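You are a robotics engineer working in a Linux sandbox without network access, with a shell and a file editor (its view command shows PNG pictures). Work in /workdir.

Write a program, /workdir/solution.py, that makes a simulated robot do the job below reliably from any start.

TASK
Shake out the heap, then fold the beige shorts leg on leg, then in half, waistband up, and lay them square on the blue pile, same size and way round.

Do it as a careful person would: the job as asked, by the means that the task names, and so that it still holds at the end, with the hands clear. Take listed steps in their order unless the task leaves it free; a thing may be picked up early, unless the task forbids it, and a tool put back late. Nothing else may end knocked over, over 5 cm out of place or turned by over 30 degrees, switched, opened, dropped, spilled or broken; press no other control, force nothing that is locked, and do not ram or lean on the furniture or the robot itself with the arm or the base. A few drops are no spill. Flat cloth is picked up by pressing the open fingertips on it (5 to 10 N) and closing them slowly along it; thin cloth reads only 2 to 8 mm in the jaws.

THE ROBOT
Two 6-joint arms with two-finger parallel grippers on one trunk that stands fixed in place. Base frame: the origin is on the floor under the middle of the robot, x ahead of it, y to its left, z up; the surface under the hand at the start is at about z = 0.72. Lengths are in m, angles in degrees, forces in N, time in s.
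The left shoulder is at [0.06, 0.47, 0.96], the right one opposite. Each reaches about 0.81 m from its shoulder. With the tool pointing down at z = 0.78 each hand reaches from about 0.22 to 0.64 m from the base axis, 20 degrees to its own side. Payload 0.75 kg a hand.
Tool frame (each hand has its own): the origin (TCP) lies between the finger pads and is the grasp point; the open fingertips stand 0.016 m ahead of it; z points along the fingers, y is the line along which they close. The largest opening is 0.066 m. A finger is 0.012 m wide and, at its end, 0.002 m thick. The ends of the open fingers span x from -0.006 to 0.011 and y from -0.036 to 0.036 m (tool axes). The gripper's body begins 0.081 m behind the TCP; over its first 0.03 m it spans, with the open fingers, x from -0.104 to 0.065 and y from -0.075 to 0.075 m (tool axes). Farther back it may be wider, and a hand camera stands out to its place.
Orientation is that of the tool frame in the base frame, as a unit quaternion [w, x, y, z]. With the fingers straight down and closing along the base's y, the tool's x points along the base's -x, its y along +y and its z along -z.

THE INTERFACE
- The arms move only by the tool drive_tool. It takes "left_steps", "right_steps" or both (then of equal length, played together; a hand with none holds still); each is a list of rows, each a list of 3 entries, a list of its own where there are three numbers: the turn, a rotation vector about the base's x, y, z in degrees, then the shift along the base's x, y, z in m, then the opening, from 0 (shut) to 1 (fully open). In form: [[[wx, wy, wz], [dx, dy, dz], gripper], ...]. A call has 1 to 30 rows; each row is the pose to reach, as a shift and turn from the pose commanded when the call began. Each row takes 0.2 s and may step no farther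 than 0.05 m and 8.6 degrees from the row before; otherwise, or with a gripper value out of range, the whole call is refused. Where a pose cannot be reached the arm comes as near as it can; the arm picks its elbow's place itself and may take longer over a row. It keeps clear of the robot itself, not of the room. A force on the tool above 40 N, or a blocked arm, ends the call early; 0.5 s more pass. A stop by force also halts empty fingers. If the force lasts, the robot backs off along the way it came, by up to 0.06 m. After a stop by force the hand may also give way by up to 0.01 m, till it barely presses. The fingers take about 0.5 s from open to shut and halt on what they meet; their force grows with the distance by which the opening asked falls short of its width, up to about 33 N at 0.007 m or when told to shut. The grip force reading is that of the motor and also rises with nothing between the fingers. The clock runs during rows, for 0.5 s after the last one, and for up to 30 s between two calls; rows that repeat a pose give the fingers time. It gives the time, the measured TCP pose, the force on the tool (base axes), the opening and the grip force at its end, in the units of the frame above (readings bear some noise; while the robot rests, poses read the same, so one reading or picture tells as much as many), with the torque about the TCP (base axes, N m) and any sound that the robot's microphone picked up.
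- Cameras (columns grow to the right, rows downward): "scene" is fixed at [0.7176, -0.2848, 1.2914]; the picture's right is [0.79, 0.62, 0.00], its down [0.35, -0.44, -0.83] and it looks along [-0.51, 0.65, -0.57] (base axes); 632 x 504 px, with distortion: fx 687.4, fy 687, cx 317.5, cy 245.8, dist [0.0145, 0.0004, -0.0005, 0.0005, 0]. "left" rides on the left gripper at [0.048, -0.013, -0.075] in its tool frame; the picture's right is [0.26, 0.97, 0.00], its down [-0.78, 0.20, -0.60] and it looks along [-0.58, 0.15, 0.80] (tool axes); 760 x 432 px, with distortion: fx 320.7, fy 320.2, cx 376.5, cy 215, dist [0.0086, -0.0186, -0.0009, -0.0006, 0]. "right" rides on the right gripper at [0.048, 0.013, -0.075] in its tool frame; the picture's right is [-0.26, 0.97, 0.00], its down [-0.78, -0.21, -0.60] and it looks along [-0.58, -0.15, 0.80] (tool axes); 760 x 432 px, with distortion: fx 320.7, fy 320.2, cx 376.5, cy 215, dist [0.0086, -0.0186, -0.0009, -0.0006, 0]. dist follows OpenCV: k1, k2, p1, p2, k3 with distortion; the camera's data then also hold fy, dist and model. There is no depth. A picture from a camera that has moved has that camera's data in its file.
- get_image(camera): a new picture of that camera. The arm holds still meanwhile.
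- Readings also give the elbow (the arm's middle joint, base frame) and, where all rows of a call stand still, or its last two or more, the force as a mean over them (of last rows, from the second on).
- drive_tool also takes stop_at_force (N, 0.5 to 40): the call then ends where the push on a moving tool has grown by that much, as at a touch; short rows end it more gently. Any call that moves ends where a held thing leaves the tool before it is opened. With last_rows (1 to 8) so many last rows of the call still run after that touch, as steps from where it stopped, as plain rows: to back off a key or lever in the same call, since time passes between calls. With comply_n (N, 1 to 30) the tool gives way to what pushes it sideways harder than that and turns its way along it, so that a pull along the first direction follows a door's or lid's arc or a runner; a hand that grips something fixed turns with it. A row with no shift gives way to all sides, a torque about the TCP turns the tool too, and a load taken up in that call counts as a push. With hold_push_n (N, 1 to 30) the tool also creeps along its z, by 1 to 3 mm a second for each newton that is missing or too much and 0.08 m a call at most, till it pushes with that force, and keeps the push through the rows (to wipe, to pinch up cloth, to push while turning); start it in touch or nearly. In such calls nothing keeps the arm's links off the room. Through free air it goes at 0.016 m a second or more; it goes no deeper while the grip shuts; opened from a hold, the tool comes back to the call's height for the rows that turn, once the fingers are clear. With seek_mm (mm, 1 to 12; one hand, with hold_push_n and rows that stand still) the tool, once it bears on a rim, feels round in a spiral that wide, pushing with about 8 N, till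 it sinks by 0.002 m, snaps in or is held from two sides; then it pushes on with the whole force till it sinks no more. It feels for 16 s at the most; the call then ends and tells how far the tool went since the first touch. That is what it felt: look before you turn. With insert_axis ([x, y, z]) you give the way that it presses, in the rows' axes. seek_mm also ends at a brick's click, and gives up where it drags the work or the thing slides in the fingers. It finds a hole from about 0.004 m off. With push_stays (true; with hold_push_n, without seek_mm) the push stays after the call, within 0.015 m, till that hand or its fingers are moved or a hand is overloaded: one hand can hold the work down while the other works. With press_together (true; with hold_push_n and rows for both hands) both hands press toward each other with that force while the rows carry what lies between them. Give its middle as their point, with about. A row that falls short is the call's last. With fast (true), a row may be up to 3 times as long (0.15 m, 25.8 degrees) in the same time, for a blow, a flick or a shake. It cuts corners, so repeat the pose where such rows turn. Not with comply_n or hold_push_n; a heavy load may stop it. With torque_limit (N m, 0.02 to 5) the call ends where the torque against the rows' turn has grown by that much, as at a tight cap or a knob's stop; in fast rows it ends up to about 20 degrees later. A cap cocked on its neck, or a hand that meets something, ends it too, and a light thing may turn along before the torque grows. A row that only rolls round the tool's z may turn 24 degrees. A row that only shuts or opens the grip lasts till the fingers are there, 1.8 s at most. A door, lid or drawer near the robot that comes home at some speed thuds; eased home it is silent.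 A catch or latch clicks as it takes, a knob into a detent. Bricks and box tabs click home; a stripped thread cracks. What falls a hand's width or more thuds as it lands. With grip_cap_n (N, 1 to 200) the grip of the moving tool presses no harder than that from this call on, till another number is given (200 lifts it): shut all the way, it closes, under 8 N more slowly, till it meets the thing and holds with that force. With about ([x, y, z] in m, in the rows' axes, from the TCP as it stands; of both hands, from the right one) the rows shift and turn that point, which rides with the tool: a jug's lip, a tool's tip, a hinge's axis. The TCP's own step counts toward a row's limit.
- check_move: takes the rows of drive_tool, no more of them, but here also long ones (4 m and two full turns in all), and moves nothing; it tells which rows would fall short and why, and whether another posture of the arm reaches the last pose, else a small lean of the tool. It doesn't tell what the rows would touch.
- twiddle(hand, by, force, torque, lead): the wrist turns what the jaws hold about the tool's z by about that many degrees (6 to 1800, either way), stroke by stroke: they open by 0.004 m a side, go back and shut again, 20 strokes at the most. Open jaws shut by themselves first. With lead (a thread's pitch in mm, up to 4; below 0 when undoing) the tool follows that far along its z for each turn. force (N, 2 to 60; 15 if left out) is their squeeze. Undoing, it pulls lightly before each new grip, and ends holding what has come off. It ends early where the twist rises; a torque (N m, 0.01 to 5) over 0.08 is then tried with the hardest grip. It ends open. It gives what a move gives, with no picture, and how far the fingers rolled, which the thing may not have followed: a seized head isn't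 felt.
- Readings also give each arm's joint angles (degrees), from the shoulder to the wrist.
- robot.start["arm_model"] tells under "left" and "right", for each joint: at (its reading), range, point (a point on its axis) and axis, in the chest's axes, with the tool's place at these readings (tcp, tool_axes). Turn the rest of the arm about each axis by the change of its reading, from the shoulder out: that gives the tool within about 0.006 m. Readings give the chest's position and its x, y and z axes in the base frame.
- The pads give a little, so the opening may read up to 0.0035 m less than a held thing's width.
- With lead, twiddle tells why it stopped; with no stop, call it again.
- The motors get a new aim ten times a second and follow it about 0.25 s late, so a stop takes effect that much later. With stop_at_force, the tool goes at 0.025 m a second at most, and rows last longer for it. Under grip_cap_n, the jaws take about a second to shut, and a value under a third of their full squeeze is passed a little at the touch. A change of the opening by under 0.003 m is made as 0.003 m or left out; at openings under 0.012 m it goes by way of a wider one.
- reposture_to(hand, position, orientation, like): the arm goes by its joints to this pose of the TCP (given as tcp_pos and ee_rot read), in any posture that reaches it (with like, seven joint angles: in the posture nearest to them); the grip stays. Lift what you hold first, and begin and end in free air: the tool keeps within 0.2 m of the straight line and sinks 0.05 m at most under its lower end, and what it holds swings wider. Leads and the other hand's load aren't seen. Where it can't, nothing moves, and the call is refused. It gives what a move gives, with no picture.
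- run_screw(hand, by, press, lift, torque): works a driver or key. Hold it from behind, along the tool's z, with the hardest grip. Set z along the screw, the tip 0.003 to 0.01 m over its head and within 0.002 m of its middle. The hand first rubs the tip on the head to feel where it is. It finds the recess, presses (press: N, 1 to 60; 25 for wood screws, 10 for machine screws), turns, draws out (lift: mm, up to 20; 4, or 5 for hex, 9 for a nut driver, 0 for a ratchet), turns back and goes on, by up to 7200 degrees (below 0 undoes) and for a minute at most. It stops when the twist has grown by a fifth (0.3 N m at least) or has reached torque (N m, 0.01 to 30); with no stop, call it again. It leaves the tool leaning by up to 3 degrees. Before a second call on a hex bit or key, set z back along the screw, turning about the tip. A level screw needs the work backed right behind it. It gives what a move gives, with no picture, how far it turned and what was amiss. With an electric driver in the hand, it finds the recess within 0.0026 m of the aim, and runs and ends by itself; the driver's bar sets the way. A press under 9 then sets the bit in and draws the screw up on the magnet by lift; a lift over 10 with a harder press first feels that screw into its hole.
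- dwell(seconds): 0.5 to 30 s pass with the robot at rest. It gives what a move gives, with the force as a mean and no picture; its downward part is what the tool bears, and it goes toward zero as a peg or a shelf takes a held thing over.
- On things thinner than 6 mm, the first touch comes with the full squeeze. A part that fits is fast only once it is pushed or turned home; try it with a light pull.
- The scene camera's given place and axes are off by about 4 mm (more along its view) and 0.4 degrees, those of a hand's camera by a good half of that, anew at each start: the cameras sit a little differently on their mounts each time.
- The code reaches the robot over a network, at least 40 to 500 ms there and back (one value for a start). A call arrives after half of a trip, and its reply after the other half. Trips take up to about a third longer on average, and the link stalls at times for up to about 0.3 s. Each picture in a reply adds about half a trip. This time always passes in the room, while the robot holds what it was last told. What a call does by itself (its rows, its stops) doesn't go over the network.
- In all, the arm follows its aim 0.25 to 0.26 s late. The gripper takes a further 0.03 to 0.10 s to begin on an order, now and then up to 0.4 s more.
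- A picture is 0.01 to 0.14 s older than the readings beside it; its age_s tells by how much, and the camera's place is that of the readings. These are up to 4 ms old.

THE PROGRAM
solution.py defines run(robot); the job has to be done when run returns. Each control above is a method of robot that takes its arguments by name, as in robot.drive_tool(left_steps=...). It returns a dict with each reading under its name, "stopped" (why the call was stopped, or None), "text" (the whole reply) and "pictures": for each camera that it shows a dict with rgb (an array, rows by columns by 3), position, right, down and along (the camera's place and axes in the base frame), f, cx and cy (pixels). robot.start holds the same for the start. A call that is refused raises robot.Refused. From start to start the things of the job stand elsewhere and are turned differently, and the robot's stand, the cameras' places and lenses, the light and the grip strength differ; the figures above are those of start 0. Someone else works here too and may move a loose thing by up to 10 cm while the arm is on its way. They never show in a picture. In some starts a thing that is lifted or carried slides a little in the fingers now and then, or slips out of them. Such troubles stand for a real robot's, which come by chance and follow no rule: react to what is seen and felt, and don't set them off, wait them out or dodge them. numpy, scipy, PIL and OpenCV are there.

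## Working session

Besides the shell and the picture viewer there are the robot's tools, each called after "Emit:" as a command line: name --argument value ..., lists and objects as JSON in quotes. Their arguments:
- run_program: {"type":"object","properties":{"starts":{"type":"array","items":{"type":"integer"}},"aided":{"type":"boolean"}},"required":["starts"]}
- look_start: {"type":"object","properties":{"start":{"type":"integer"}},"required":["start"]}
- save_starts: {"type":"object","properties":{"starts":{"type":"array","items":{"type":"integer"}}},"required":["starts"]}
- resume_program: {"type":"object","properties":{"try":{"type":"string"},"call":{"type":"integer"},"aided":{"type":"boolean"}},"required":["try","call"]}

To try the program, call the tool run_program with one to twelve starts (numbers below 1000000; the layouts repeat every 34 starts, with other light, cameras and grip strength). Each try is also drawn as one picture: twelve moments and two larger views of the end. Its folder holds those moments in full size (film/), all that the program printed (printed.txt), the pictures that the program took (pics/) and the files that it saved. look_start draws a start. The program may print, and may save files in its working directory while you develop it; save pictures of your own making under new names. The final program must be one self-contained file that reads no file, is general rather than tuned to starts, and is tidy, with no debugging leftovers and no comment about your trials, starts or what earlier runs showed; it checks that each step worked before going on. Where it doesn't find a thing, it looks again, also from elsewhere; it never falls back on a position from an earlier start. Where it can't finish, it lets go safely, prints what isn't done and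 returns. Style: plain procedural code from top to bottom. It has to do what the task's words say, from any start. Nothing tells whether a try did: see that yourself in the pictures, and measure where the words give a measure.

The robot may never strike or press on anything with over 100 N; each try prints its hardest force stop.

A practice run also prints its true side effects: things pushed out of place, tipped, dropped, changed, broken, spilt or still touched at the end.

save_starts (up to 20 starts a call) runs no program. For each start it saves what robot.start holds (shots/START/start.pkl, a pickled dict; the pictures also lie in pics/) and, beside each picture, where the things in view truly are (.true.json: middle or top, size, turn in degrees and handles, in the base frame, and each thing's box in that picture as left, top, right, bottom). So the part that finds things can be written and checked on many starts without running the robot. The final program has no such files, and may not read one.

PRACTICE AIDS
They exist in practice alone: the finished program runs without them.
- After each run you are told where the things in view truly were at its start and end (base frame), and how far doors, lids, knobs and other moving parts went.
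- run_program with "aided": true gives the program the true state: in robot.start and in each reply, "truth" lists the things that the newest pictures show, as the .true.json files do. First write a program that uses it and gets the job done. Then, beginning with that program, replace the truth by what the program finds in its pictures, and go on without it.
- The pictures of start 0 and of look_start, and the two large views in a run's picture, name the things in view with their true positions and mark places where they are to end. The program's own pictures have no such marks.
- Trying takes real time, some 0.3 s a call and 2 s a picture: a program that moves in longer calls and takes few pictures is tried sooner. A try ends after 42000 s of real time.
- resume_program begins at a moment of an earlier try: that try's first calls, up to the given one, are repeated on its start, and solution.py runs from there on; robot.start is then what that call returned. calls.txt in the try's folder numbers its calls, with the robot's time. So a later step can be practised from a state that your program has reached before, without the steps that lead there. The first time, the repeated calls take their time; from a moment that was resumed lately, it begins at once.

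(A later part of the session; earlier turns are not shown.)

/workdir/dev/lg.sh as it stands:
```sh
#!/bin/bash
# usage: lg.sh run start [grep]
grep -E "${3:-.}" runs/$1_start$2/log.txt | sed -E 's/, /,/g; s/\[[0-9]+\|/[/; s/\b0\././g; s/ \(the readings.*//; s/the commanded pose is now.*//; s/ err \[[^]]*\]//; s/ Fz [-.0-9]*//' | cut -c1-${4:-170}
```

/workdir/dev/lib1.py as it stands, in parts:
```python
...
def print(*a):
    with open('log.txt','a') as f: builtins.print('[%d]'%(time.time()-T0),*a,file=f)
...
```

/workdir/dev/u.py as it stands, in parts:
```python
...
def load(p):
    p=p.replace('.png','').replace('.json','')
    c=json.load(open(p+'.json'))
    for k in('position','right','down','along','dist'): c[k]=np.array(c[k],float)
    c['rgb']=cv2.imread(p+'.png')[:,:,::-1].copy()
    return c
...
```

View /workdir/tmp/a.png

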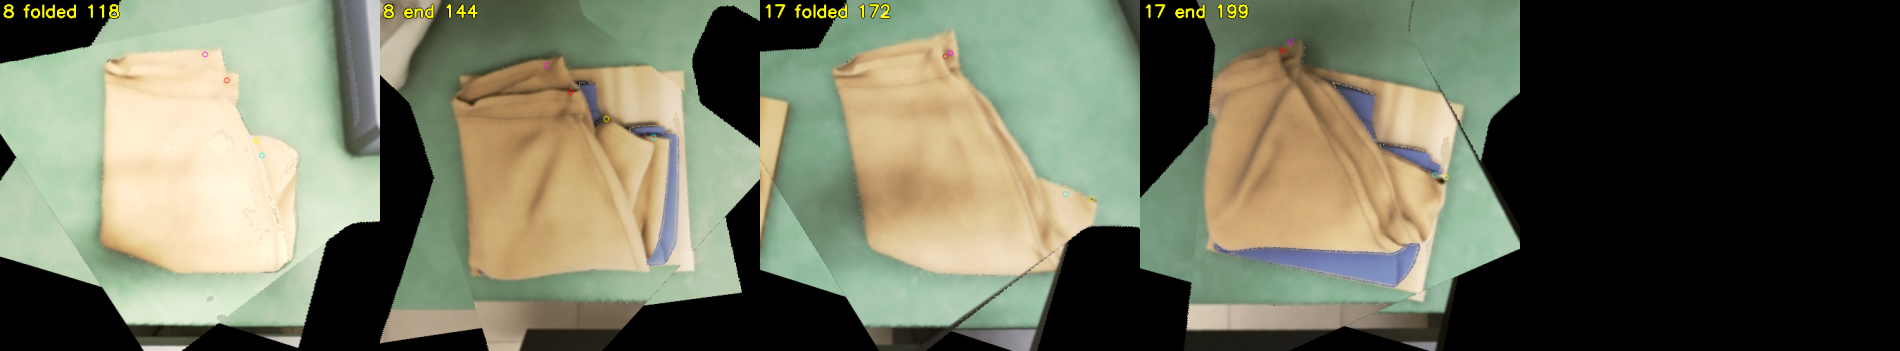

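```bash
cd /workdir; sed -n '/^def dangle/,/^def shake/p;/^def carry_between/,/^# ---/p;/^def take_second_corner/,/tag(/p' dev/d_job_017.py; head -3 dev/e13.py | cut -c1-600; sed -n '/^def lay_flat/,/S\[.hints/p' dev/d_job_017.py; for s in 0 6 12 10 3 17; do dev/lg.sh 018 $s 'shake left|TRUTH hang' 120 | head -2; done; python3 -c "
import pickle
s=pickle.load(open('shots/0/start.pkl','rb'))
print([(j['range']) for j in s['arm_model']['left']['joints']] if 'joints' in s['arm_model']['left'] else s['arm_model']['left'])"
```

```text
def dangle(xy, z, wrist, step):
    """Waypoint for the left hand; wrist is its twist and swing, with which what hangs from it turns."""
    return way(*reach_pose('left', at(xy, z), azimuth('left', xy) + wrist[0], 45, wrist[1]), step=step, by_joints=True)


def shake(hands, times):
def carry_between(span, stations):
    """Carries an edge between the hands; a station is its middle, its yaw and tilt, the row length and the lean."""
    ways = {h: [] for h in HANDS}
    for middle, yaw, tilt, step, lean in stations:
        half = Rot.from_euler('ZX', [yaw, tilt], degrees=True).apply([0, span / 2, 0])
        for h in HANDS:
            ways[h].append(carry(h, middle + SIDE[h] * half, yaw + S['facing'][h], step, lean))
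    move(ways)
    return holds(HANDS)


# ---------------------------------------------------------------- the job
def take_second_corner():
    """Shakes the shorts from the left hand, lays them out, and pinches the waistband's far corner with the right."""
    goal = np.array([max(0.33, S['near'] + 0.14), np.clip(S['room'][0] + 0.15, 0.0, 0.09)])
    ahead, aside = towards(DRAG), towards(DRAG + VEER)
    base = goal + 0.13 * towards(DRAG + 90)
    for wrist in WRISTS:
        if wrist[0] == 'air':  # DEV
            if dev_air(wrist[1:]): return True  # DEV
            continue  # DEV
        move({'left': [way(at(S['left'][0], max(S['left'][0][2], 0.9))), dangle(base - 0.1 * ahead, 1.41, wrist, 0.09)],
              'right': [rest_way('right')] * 2})
        if not shake(['left'], 2):
            return False
        dev_hang()  # DEV
        move({'left': [dangle(base - 0.36 * ahead, 1.37, wrist, 0.1), dangle(base - 0.39 * ahead, 1.26, wrist, 0.08),
                       dangle(base - 0.09 * ahead, 1.09, wrist, 0.07), dangle(base + 0.03 * ahead, 1.02, wrist, 0.06),
                       dangle(base + 0.03 * ahead + 0.1 * aside, 0.95, wrist, 0.05),
                       dangle(base + 0.03 * ahead + 0.19 * aside, 0.87, wrist, 0.05)]})
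        held, views = fingertip('left'), []
        S['hints'], S['middle'], S['facing']['left'] = [held[:2]], base - 0.1 * ahead, 270
        if not holds(['left']):
            return False
        tag('fan')  # DEV
STARTS=[0,1,6,8,12,14,10,21,3,5,17,27]
WR=[(125,-35),(95,-35),(70,-10)]; AIR=[('air',160,-35),('air',130,-30)]
def variant(v): return dict(DRAG=(-75,-58)[v%2],VEER=(35,70)[v//2%2],WRISTS=[AIR[v%2],WR[v%3],AIR[1-v%2]] if v>=6 else [WR[v%3],AIR[v%2],WR[(v+1)%3]],TILT=(9,15,21)[v%3],SPLAY=(0.0,0.025)[v//3%2],FLING=(0.3,0.22)[v//2%2],GRAB=('diag','side','edge','fold')[v%4],LIFT=(0.06,0.06,0.09)[v//4],STEER=(0,12,6)[v//4])
def lay_flat():
    """Shakes the shorts by their waistband and flings them out; gives the waistband's ends and how open they lie."""
    x, y = max(0.315, S['near'] + 0.08), np.clip(S['room'][0] + 0.28, 0.04, 0.2)
    far = min(0.62, SHOULDER['right'][0] + np.sqrt(FARTHEST ** 2 - (y - WAIST_SPAN / 2 - SHOULDER['right'][1]) ** 2))
    if not (carry_between(WAIST_SPAN - 0.03, [([0.36, y, 1.0], 0, 0, 0.06, 21)])
            and carry_between(WAIST_SPAN, [([far - FLING, y, 1.29], 0, 0, 0.08, 42)]) and shake(HANDS, 3)):
        return None
    snap('scene', 'spread')  # DEV
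    laid = carry_between(WAIST_SPAN, [([far, y, 1.21], 0, 0, 0.125, 63), ([far + 0.01, y, 1.0], 0, 0, 0.11, 54),
                                      ([far - 0.04, y, 0.92], 0, 0, 0.05, 42), ([0.43, y, 0.81], 0, 0, 0.048, 21),
                                      ([x + 0.03, y, 0.765], 0, 0, 0.04, 0), ([x, y, TABLE + 0.012], 0, 0, 0.03, 0)])
    S['hints'], S['middle'] = [fingertip(h)[:2] + [-0.03, 0.018 * SIDE[h]] for h in HANDS], np.array([x + 0.1, y])
[32.9] shake left [.384,.105,1.405] r [-2.2,1.0,.2] w 2.5 g 15.2
[32.9]   TRUTH hang [[.313,.136,.969],[.444,.015,.775],[.397,.208,1.083],[.38,.091,1.383]] neck [.365,.172,1.208] top 1.
[46.6] shake left [.395,.144,1.408] r [-1.1,.7,-.1] w 2.9 g 14.2
[46.6]   TRUTH hang [[.48,.121,.952],[.481,.205,.764],[.371,.043,1.087],[.393,.115,1.386]] neck [.415,.056,1.198] top 1.
[32.4] shake left [.384,.106,1.4] r [-2.1,.3,.0] w 3.2 g 13.5
[32.4]   TRUTH hang [[.497,.131,.968],[.373,.176,.763],[.474,-.002,1.091],[.393,.091,1.4]] neck [.462,.047,1.223] top 1.
[35.6] shake left [.401,.11,1.406] r [-1.2,-.5,-.2] w 2.9 g 13.6
[35.6]   TRUTH hang [[.458,.052,.941],[.487,.134,.755],[.346,-.003,1.084],[.39,.072,1.386]] neck [.389,.005,1.198] top 1
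[35.1] shake left [.384,.1,1.404] r [-1.8,1.6,.2] w 3.2 g 13.4
[35.1]   TRUTH hang [[.295,.083,.98],[.467,.125,.778],[.343,.18,1.075],[.387,.076,1.39]] neck [.332,.131,1.214] top 1.41
[40.8] shake left [.398,.107,1.401] r [-1.1,-1.0,-.4] w 3.0 g 15.5
[40.8]   TRUTH hang [[.472,.017,.944],[.344,.125,.751],[.329,.079,1.067],[.409,.082,1.389]] neck [.361,.041,1.203] top 1
{'at': [15.68, 18.77, 0.0, 80.28, 0.13, 81.89, 15.55], 'range': [[-175.0, 175.0], [-104.0, 70.0], [0.0, 0.0], [2.0, 178.0], [-175.0, 175.0], [-105.0, 126.0], [-175.0, 175.0]], 'point': [[0.06, 0.47, -0.0481], [0.06, 0.47, 0.0], [0.06, 0.47, 0.0], [0.2072, 0.4287, 0.2649], [0.3974, 0.3753, 0.2334], [0.4925, 0.3486, 0.2177], [0.4908, 0.3489, 0.113]], 'axis': [[0.0, 0.0, -1.0], [0.2702, 0.9628, 0.0], [0.0, 0.0, 0.0], [0.2702, 0.9628, 0.0], [-0.9508, 0.2669, 0.1573], [0.2699, 0.9629, -0.0022], [0.0163, -0.0023, 0.9999]], 'slides': [False, False, False, False, False, False, False], 'tcp': [0.4893, 0.3491, 0.018], 'tool_axes': [[-0.9999, 0.001, 0.0155], [0.001, 1.0, 0.0023], [-0.0155, 0.0023, -0.9999]]}
```

```bash
cd /workdir/dev; cat > chain.py <<'E'
import numpy as np,cv2,sys
def rows(st):
    P=[np.array(st[0][:2],float)]
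    for x,z,step in st[1:]:
        a=P[-1]; b=np.array([x,z]); n=max(1,int(np.ceil(np.linalg.norm(b-a)/step-1e-6))); P+=[a+(b-a)*k/n for k in range(1,n+1)]
    return np.array(P)
def sim(plans,drag,mu=0.4,L=0.48,N=20,tau=0.12):
    R=[rows(p) for p in plans]; T=max(len(r) for r in R)*0.2+0.6; dt=0.0005; l=L/N; B=len(R)
    ts=np.arange(0,T,dt); H=np.array([[np.interp(ts,np.arange(len(r))*0.2,r[:,k]) for k in(0,1)] for r in R]).transpose(2,0,1)
    X=H[0][:,None]+np.arange(N+1)[:,None]*[0,-l]; V=X*0; h=H[0].copy(); out=[]; kb=9.81*0.028**3/l**4; first=[None]*B
    for i,t in enumerate(ts):
        h+=(H[i]-h)*dt/tau
        tg=np.gradient(X,axis=1); n=tg[...,::-1]*[1,-1]; n/=np.linalg.norm(n,axis=-1,keepdims=True)+1e-9; vn=(V*n).sum(-1,keepdims=True)
        A=-drag*vn*abs(vn)*n-0.3*V+[0,-9.81]; c=X[:,2:]-2*X[:,1:-1]+X[:,:-2]+0.01*(V[:,2:]-2*V[:,1:-1]+V[:,:-2]); A[:,1:-1]+=2*kb*c; A[:,2:]-=kb*c; A[:,:-2]-=kb*c
        Y=X+(V+A*dt)*dt
        for it in range(3):
            Y[:,0]=h
            for o in(0,1):
                a,b=Y[:,o:-1:2],Y[:,o+1::2]; d=b-a; d*=(1-l/np.linalg.norm(d,axis=-1,keepdims=True))/2; a+=d; b-=d
        pen=np.maximum(0.72-Y[...,1],0); Y[...,1]+=pen; Y[...,0]-=np.clip(Y[...,0]-X[...,0],-mu*pen,mu*pen)
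        for b in range(B):
            if first[b] is None and pen[b].max()>0: d=X[b,-1]-X[b,-4]; first[b]=(round(t,2),X[b,-1,0].round(2),V[b,-1].round(2).tolist(),round(np.degrees(np.arctan2(d[0],-d[1]))))
        V=(Y-X)/dt; X=Y
        if i%200==0: out.append(X.copy())
    return np.array(out),first
def draw(sets,name='/workdir/tmp/a.png'):
    rows_=[]
    for out in sets:
        ims=[]
        for b in range(out.shape[1]):
            im=np.full((270,380,3),255,np.uint8)
            for k,X in enumerate(out[:,b]): cv2.polylines(im,[np.int32(np.c_[X[:,0]*370,(1.42-X[:,1])*370])],False,(int(255*k/len(out)),0,255-int(255*k/len(out))),1+(k==len(out)-1))
            ims.append(im)
        rows_.append(np.hstack(ims))
    cv2.imwrite(name,np.vstack(rows_))
if __name__=='__main__':
    f=0.66; tail=[(0.42,0.83,0.048),(0.34,0.77,0.04),(0.31,0.732,0.03)]
    plans=[[(f-.36,1.29,0),(f,1.2,.1),(f+.025,1.1,.1),(f-.055,.97,.05)]+tail,
           [(f-.3,1.29,0),(f-.04,1.21,.125),(f-.03,1.0,.11),(f-.08,.92,.05)]+tail,
           [(f-.39,1.3,0),(f,1.28,.131),(f+.02,1.17,.14),(f,1.04,.14),(f-.07,.95,.12)]+tail,
           [(f-.39,1.3,0),(f,1.28,.131),(f+.02,1.15,.14),(f-.03,1.03,.14),(f-.12,.93,.07)]+tail,
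           [(f-.36,1.29,0),(f-.1,1.28,.135),(f+.02,1.21,.14),(f+.02,1.07,.141),(f-.05,.96,.14)]+tail]
    S=[]
    for drag in (0,1.5,4):
        out,first=sim(plans,drag); S.append(out); print(drag,*[f'{a} max {out[:,b,-1,0].max():.2f} end {out[-1,b,-1,0]:.2f}' for b,a in enumerate(first)],sep='\n   ')
    draw(S)
E
time python3 chain.py | sed 's/np.float64//'
```

```text
0
   ((0.94), np.float64(0.75), [0.51, -0.12], 8) max 0.77 end 0.69
   ((0.7), np.float64(0.62), [0.94, -0.34], 9) max 0.64 end 0.55
   ((0.99), np.float64(0.93), [0.48, -0.22], 39) max 0.95 end 0.79
   ((0.92), np.float64(0.88), [0.79, -0.18], 19) max 0.90 end 0.74
   ((0.71), np.float64(0.67), [1.4, -0.5], 10) max 0.74 end 0.60
1.5
   ((0.89), np.float64(0.66), [0.59, -0.16], 2) max 0.70 end 0.64
   ((0.7), np.float64(0.58), [0.77, -0.38], 1) max 0.60 end 0.50
   ((0.86), np.float64(0.73), [0.78, -0.42], -1) max 0.78 end 0.64
   ((0.83), np.float64(0.7), [0.81, -0.47], 0) max 0.75 end 0.64
   ((0.71), np.float64(0.6), [1.02, -0.63], -4) max 0.65 end 0.50
4
   ((0.9), np.float64(0.6), [0.54, -0.2], -6) max 0.65 end 0.55
   ((0.71), np.float64(0.54), [0.59, -0.42], -7) max 0.56 end 0.45
   ((0.86), np.float64(0.63), [0.64, -0.55], -12) max 0.65 end 0.55
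   ((0.83), np.float64(0.61), [0.63, -0.59], -12) max 0.64 end 0.55
   ((0.73), np.float64(0.55), [0.69, -0.67], -14) max 0.57 end 0.45
real	0m3.876s
user	0m3.882s
sys	0m0.048s
```

View /workdir/tmp/a.png

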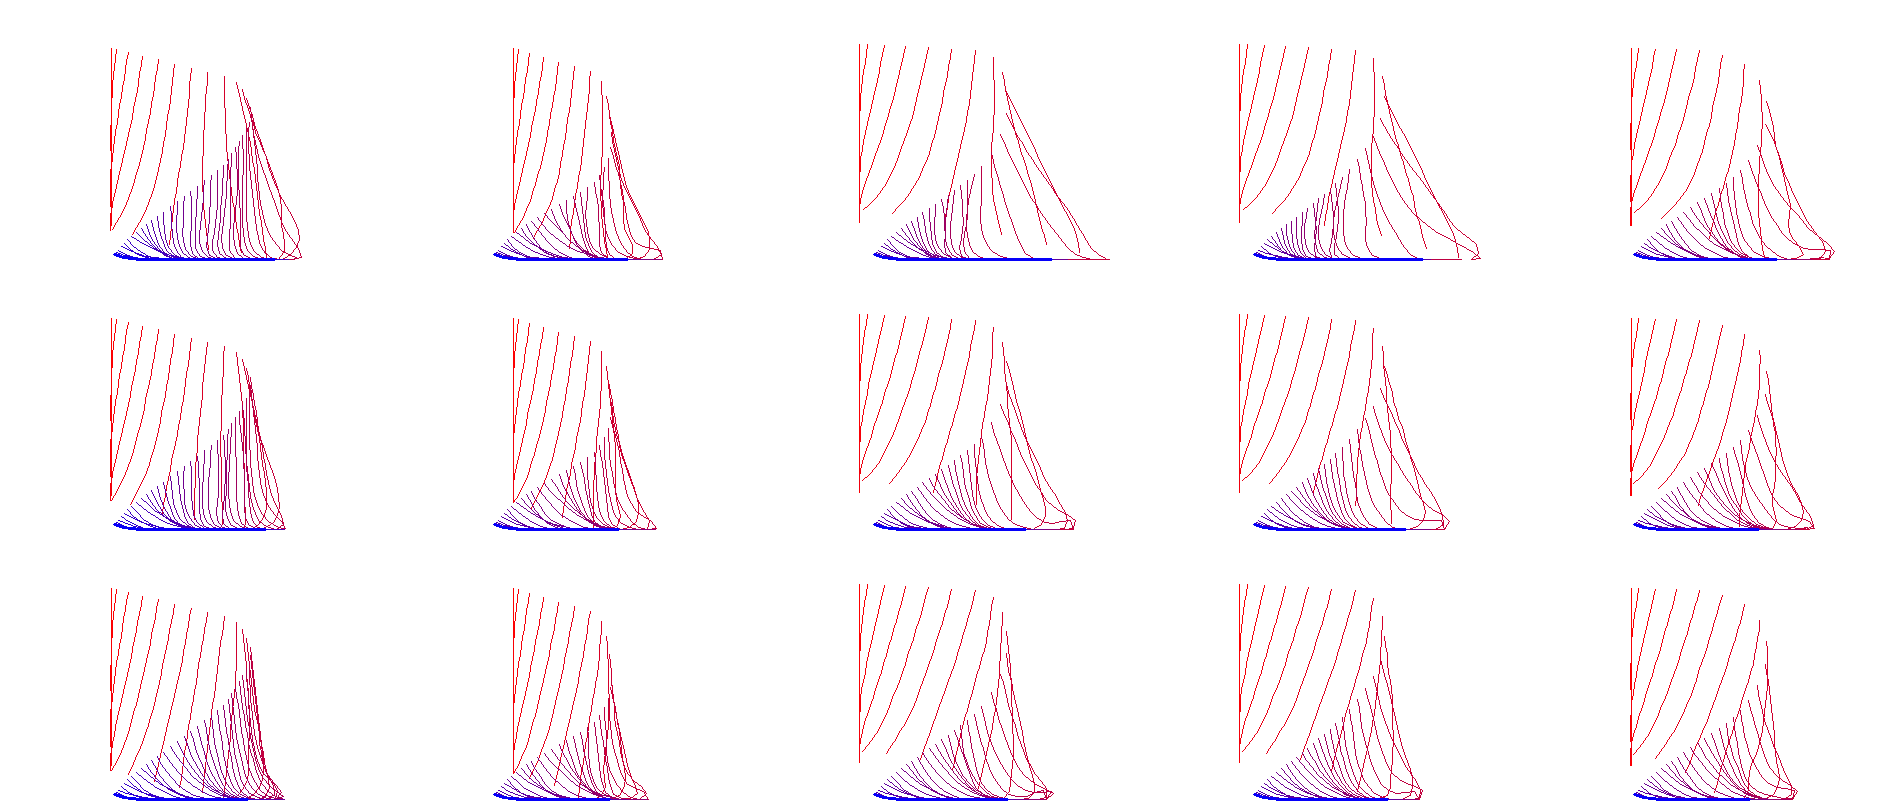

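```bash
cd /workdir/dev; cat > ../tmp/q.py <<'E'
import sys; sys.path.insert(0,'/workdir/dev')
from chain import *
import itertools
f=0.66; tail=[(0.30,0.9,0.1)]
keys=list(itertools.product(((0.3,2),(0.3,3),(0.39,3),(0.39,4)),(1.27,1.31),(0.0,0.03,0.06),((0,0.06),(0,0.1),(0,0.14),(0.03,0.1)),((0.03,0.1),(0.07,0.1),(0.06,0.05))))
plans=[[(f-s,1.29,0),(f,z,s/n+.003),(f+.005,z-d1,.15),(f+.005-b2,z-d1-d2,.15),(f-b2-b3,z-d1-d2-d3,.15),(f-b2-b3-0.25,z-d1-d2-d3-0.13,.1)] for (s,n),z,d1,(b2,d2),(b3,d3) in keys]
res=[]
for drag,L in ((0,.47),(0,.51),(1,.47),(1,.51),(3,.47),(3,.51)):
    out,first=sim(plans,drag,L=L)
    on=out[...,-1,1]<0.725; far=np.where(on,out[...,-1,0],0).max(0); tuck=(out[-1,:,:,0].max(1)-out[-1,:,-1,0])
    res.append((far,tuck,[a[3] for a in first]))
res=np.array(res); sc=res[:,0].mean(0)-5*res[:,1].mean(0)
np.set_printoptions(precision=2,suppress=True,linewidth=200)
for i in list(np.argsort(-sc)[:10])+[j for j in np.argsort(-sc) if keys[j][0]==(0.3,3)][:4]+[j for j in np.argsort(-sc) if keys[j][0]==(0.39,4)][:3]: print(keys[i],res[:,0,i],res[:,1,i],res[:,2,i])
E
time python3 ../tmp/q.py; python3 - <<'E'
import json,glob,numpy as np
for n in range(34):
    T={}
    for f in glob.glob(f'/workdir/shots/{n}/**/*.true.json',recursive=True):
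        d=json.load(open(f)); d=d if isinstance(d,list) else d.get('things',d)
        for t in d: T[t['name']]=t
    if n==0: print(T.get('work basket'),T.get('pile board'))
    def cs(t):
        if not t: return np.full((4,2),np.nan)
        a=np.radians(t['yaw']); R=np.array([[np.cos(a),np.sin(a)],[-np.sin(a),np.cos(a)]]); return np.array(t['centre'][:2])+np.array([[1,1],[-1,1],[-1,-1],[1,-1]])*np.array(t['size'][:2])/2@R
    b,p=cs(T.get('work basket')),cs(T.get('pile board')); b=b[np.argsort(-b[:,1])[:2]]; p=p[np.argsort(p[:,1])[:2]]
    print(n,b[np.argsort(b[:,0])].round(2).tolist(),p[np.argsort(p[:,0])].round(2).tolist())
E
```

```text
((0.39, 3), 1.31, 0.0, (0, 0.14), (0.03, 0.1)) [0.79 0.92 0.85 0.89 0.82 0.83] [0. 0. 0. 0. 0. 0.] [54. 49. 44. 41. 34. 21.]
((0.3, 2), 1.27, 0.0, (0, 0.06), (0.03, 0.1)) [0.84 0.89 0.83 0.89 0.81 0.84] [0. 0. 0. 0. 0. 0.] [10. 29. 16. 36. 22. 32.]
((0.39, 3), 1.31, 0.0, (0, 0.14), (0.07, 0.1)) [0.78 0.91 0.84 0.88 0.82 0.83] [0. 0. 0. 0. 0. 0.] [51. 49. 43. 41. 34. 21.]
((0.3, 2), 1.31, 0.0, (0, 0.1), (0.03, 0.1)) [0.83 0.88 0.82 0.88 0.8  0.83] [0. 0. 0. 0. 0. 0.] [10. 30. 16. 36. 23. 31.]
((0.39, 3), 1.31, 0.03, (0, 0.1), (0.03, 0.1)) [0.78 0.9  0.84 0.88 0.81 0.83] [0. 0. 0. 0. 0. 0.] [48. 45. 40. 40. 32. 22.]
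((0.3, 2), 1.31, 0.03, (0.03, 0.1), (0.03, 0.1)) [0.83 0.88 0.81 0.88 0.81 0.8 ] [0. 0. 0. 0. 0. 0.] [26. 44. 32. 45. 35. 18.]
((0.3, 3), 1.31, 0.0, (0, 0.14), (0.03, 0.1)) [0.84 0.88 0.83 0.86 0.81 0.79] [0. 0. 0. 0. 0. 0.] [44. 39. 37. 35. 29. 19.]
((0.39, 3), 1.27, 0.0, (0.03, 0.1), (0.03, 0.1)) [0.76 0.9  0.84 0.88 0.81 0.82] [0. 0. 0. 0. 0. 0.] [59. 54. 49. 42. 38. 19.]
((0.3, 2), 1.31, 0.03, (0, 0.06), (0.03, 0.1)) [0.82 0.88 0.81 0.87 0.79 0.83] [0. 0. 0. 0. 0. 0.] [ 5. 26. 11. 34. 18. 32.]
((0.39, 3), 1.31, 0.03, (0, 0.1), (0.07, 0.1)) [0.77 0.9  0.83 0.87 0.81 0.82] [0. 0. 0. 0. 0. 0.] [46. 44. 39. 39. 32. 22.]
((0.3, 3), 1.31, 0.0, (0, 0.14), (0.03, 0.1)) [0.84 0.88 0.83 0.86 0.81 0.79] [0. 0. 0. 0. 0. 0.] [44. 39. 37. 35. 29. 19.]
((0.3, 3), 1.31, 0.0, (0, 0.14), (0.07, 0.1)) [0.83 0.88 0.82 0.86 0.8  0.79] [0. 0. 0. 0. 0. 0.] [43. 39. 36. 35. 29. 19.]
((0.3, 3), 1.31, 0.03, (0, 0.1), (0.03, 0.1)) [0.83 0.87 0.82 0.85 0.8  0.8 ] [0. 0. 0. 0. 0. 0.] [40. 38. 34. 35. 28. 19.]
((0.3, 3), 1.27, 0.0, (0.03, 0.1), (0.03, 0.1)) [0.82 0.87 0.81 0.86 0.8  0.79] [0. 0. 0. 0. 0. 0.] [49. 39. 41. 34. 32. 16.]
((0.39, 4), 1.27, 0.0, (0, 0.1), (0.03, 0.1)) [0.76 0.85 0.78 0.84 0.79 0.79] [0. 0. 0. 0. 0. 0.] [33. 53. 31. 44. 28. 17.]
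((0.39, 4), 1.31, 0.0, (0, 0.14), (0.03, 0.1)) [0.77 0.82 0.78 0.84 0.78 0.81] [0. 0. 0. 0. 0. 0.] [30. 51. 29. 43. 27. 24.]
((0.39, 4), 1.27, 0.0, (0, 0.1), (0.07, 0.1)) [0.76 0.85 0.78 0.84 0.78 0.79] [0. 0. 0. 0. 0. 0.] [32. 52. 30. 44. 27. 17.]
{'name': 'work basket', 'centre': [0.552, -0.249, 0.765], 'size': [0.29, 0.22, 0.09], 'yaw': -9.0, 'tilt': 0, 'foot_top_z': [0.72, 0.81]} {'name': 'pile board', 'centre': [0.419, 0.547, 0.724], 'size': [0.34, 0.31, 0.008], 'yaw': -76.0, 'tilt': 0, 'foot_top_z': [0.72, 0.728], 'box': [409, -23, 703, 177]}
0 [[0.43, -0.12], [0.71, -0.16]] [[0.31, 0.34], [0.61, 0.42]]
1 [[0.49, -0.09], [0.77, -0.17]] [[0.24, 0.37], [0.55, 0.36]]
2 [[0.54, -0.23], [0.81, -0.34]] [[nan, nan], [nan, nan]]
3 [[0.5, -0.3], [0.79, -0.32]] [[nan, nan], [nan, nan]]
4 [[nan, nan], [nan, nan]] [[nan, nan], [nan, nan]]
5 [[nan, nan], [nan, nan]] [[0.24, 0.27], [0.53, 0.16]]
6 [[0.45, 0.0], [0.73, -0.05]] [[0.3, 0.43], [0.6, 0.51]]
7 [[0.49, -0.12], [0.78, -0.13]] [[0.27, 0.41], [0.57, 0.47]]
8 [[0.43, -0.2], [0.71, -0.17]] [[0.25, 0.36], [0.56, 0.38]]
9 [[nan, nan], [nan, nan]] [[nan, nan], [nan, nan]]
10 [[0.46, -0.15], [0.75, -0.2]] [[nan, nan], [nan, nan]]
11 [[0.5, -0.15], [0.79, -0.12]] [[nan, nan], [nan, nan]]
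12 [[0.54, -0.17], [0.82, -0.25]] [[0.22, 0.28], [0.53, 0.22]]
13 [[nan, nan], [nan, nan]] [[nan, nan], [nan, nan]]
14 [[nan, nan], [nan, nan]] [[0.28, 0.33], [0.59, 0.37]]
15 [[0.4, -0.15], [0.69, -0.11]] [[nan, nan], [nan, nan]]
16 [[nan, nan], [nan, nan]] [[nan, nan], [nan, nan]]
17 [[nan, nan], [nan, nan]] [[0.21, 0.26], [0.51, 0.2]]
18 [[nan, nan], [nan, nan]] [[nan, nan], [nan, nan]]
19 [[0.48, -0.17], [0.76, -0.12]] [[0.25, 0.46], [0.56, 0.39]]
20 [[0.48, -0.11], [0.76, -0.05]] [[0.29, 0.41], [0.6, 0.42]]
21 [[0.37, -0.1], [0.66, -0.06]] [[0.25, 0.49], [0.55, 0.47]]
22 [[nan, nan], [nan, nan]] [[nan, nan], [nan, nan]]
23 [[0.49, -0.18], [0.78, -0.16]] [[0.35, 0.33], [0.65, 0.39]]
24 [[nan, nan], [nan, nan]] [[nan, nan], [nan, nan]]
25 [[0.48, -0.18], [0.75, -0.07]] [[nan, nan], [nan, nan]]
26 [[nan, nan], [nan, nan]] [[nan, nan], [nan, nan]]
27 [[0.4, -0.22], [0.69, -0.19]] [[nan, nan], [nan, nan]]
28 [[0.43, -0.23], [0.7, -0.1]] [[nan, nan], [nan, nan]]
29 [[0.4, -0.1], [0.69, -0.07]] [[0.37, 0.41], [0.66, 0.51]]
30 [[nan, nan], [nan, nan]] [[0.21, 0.33], [0.51, 0.27]]
31 [[0.51, -0.11], [0.78, -0.21]] [[0.24, 0.43], [0.53, 0.34]]
32 [[nan, nan], [nan, nan]] [[nan, nan], [nan, nan]]
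33 [[0.53, -0.05], [0.81, -0.11]] [[0.3, 0.39], [0.61, 0.43]]
real	0m43.704s
user	0m43.750s
sys	0m0.040s
```

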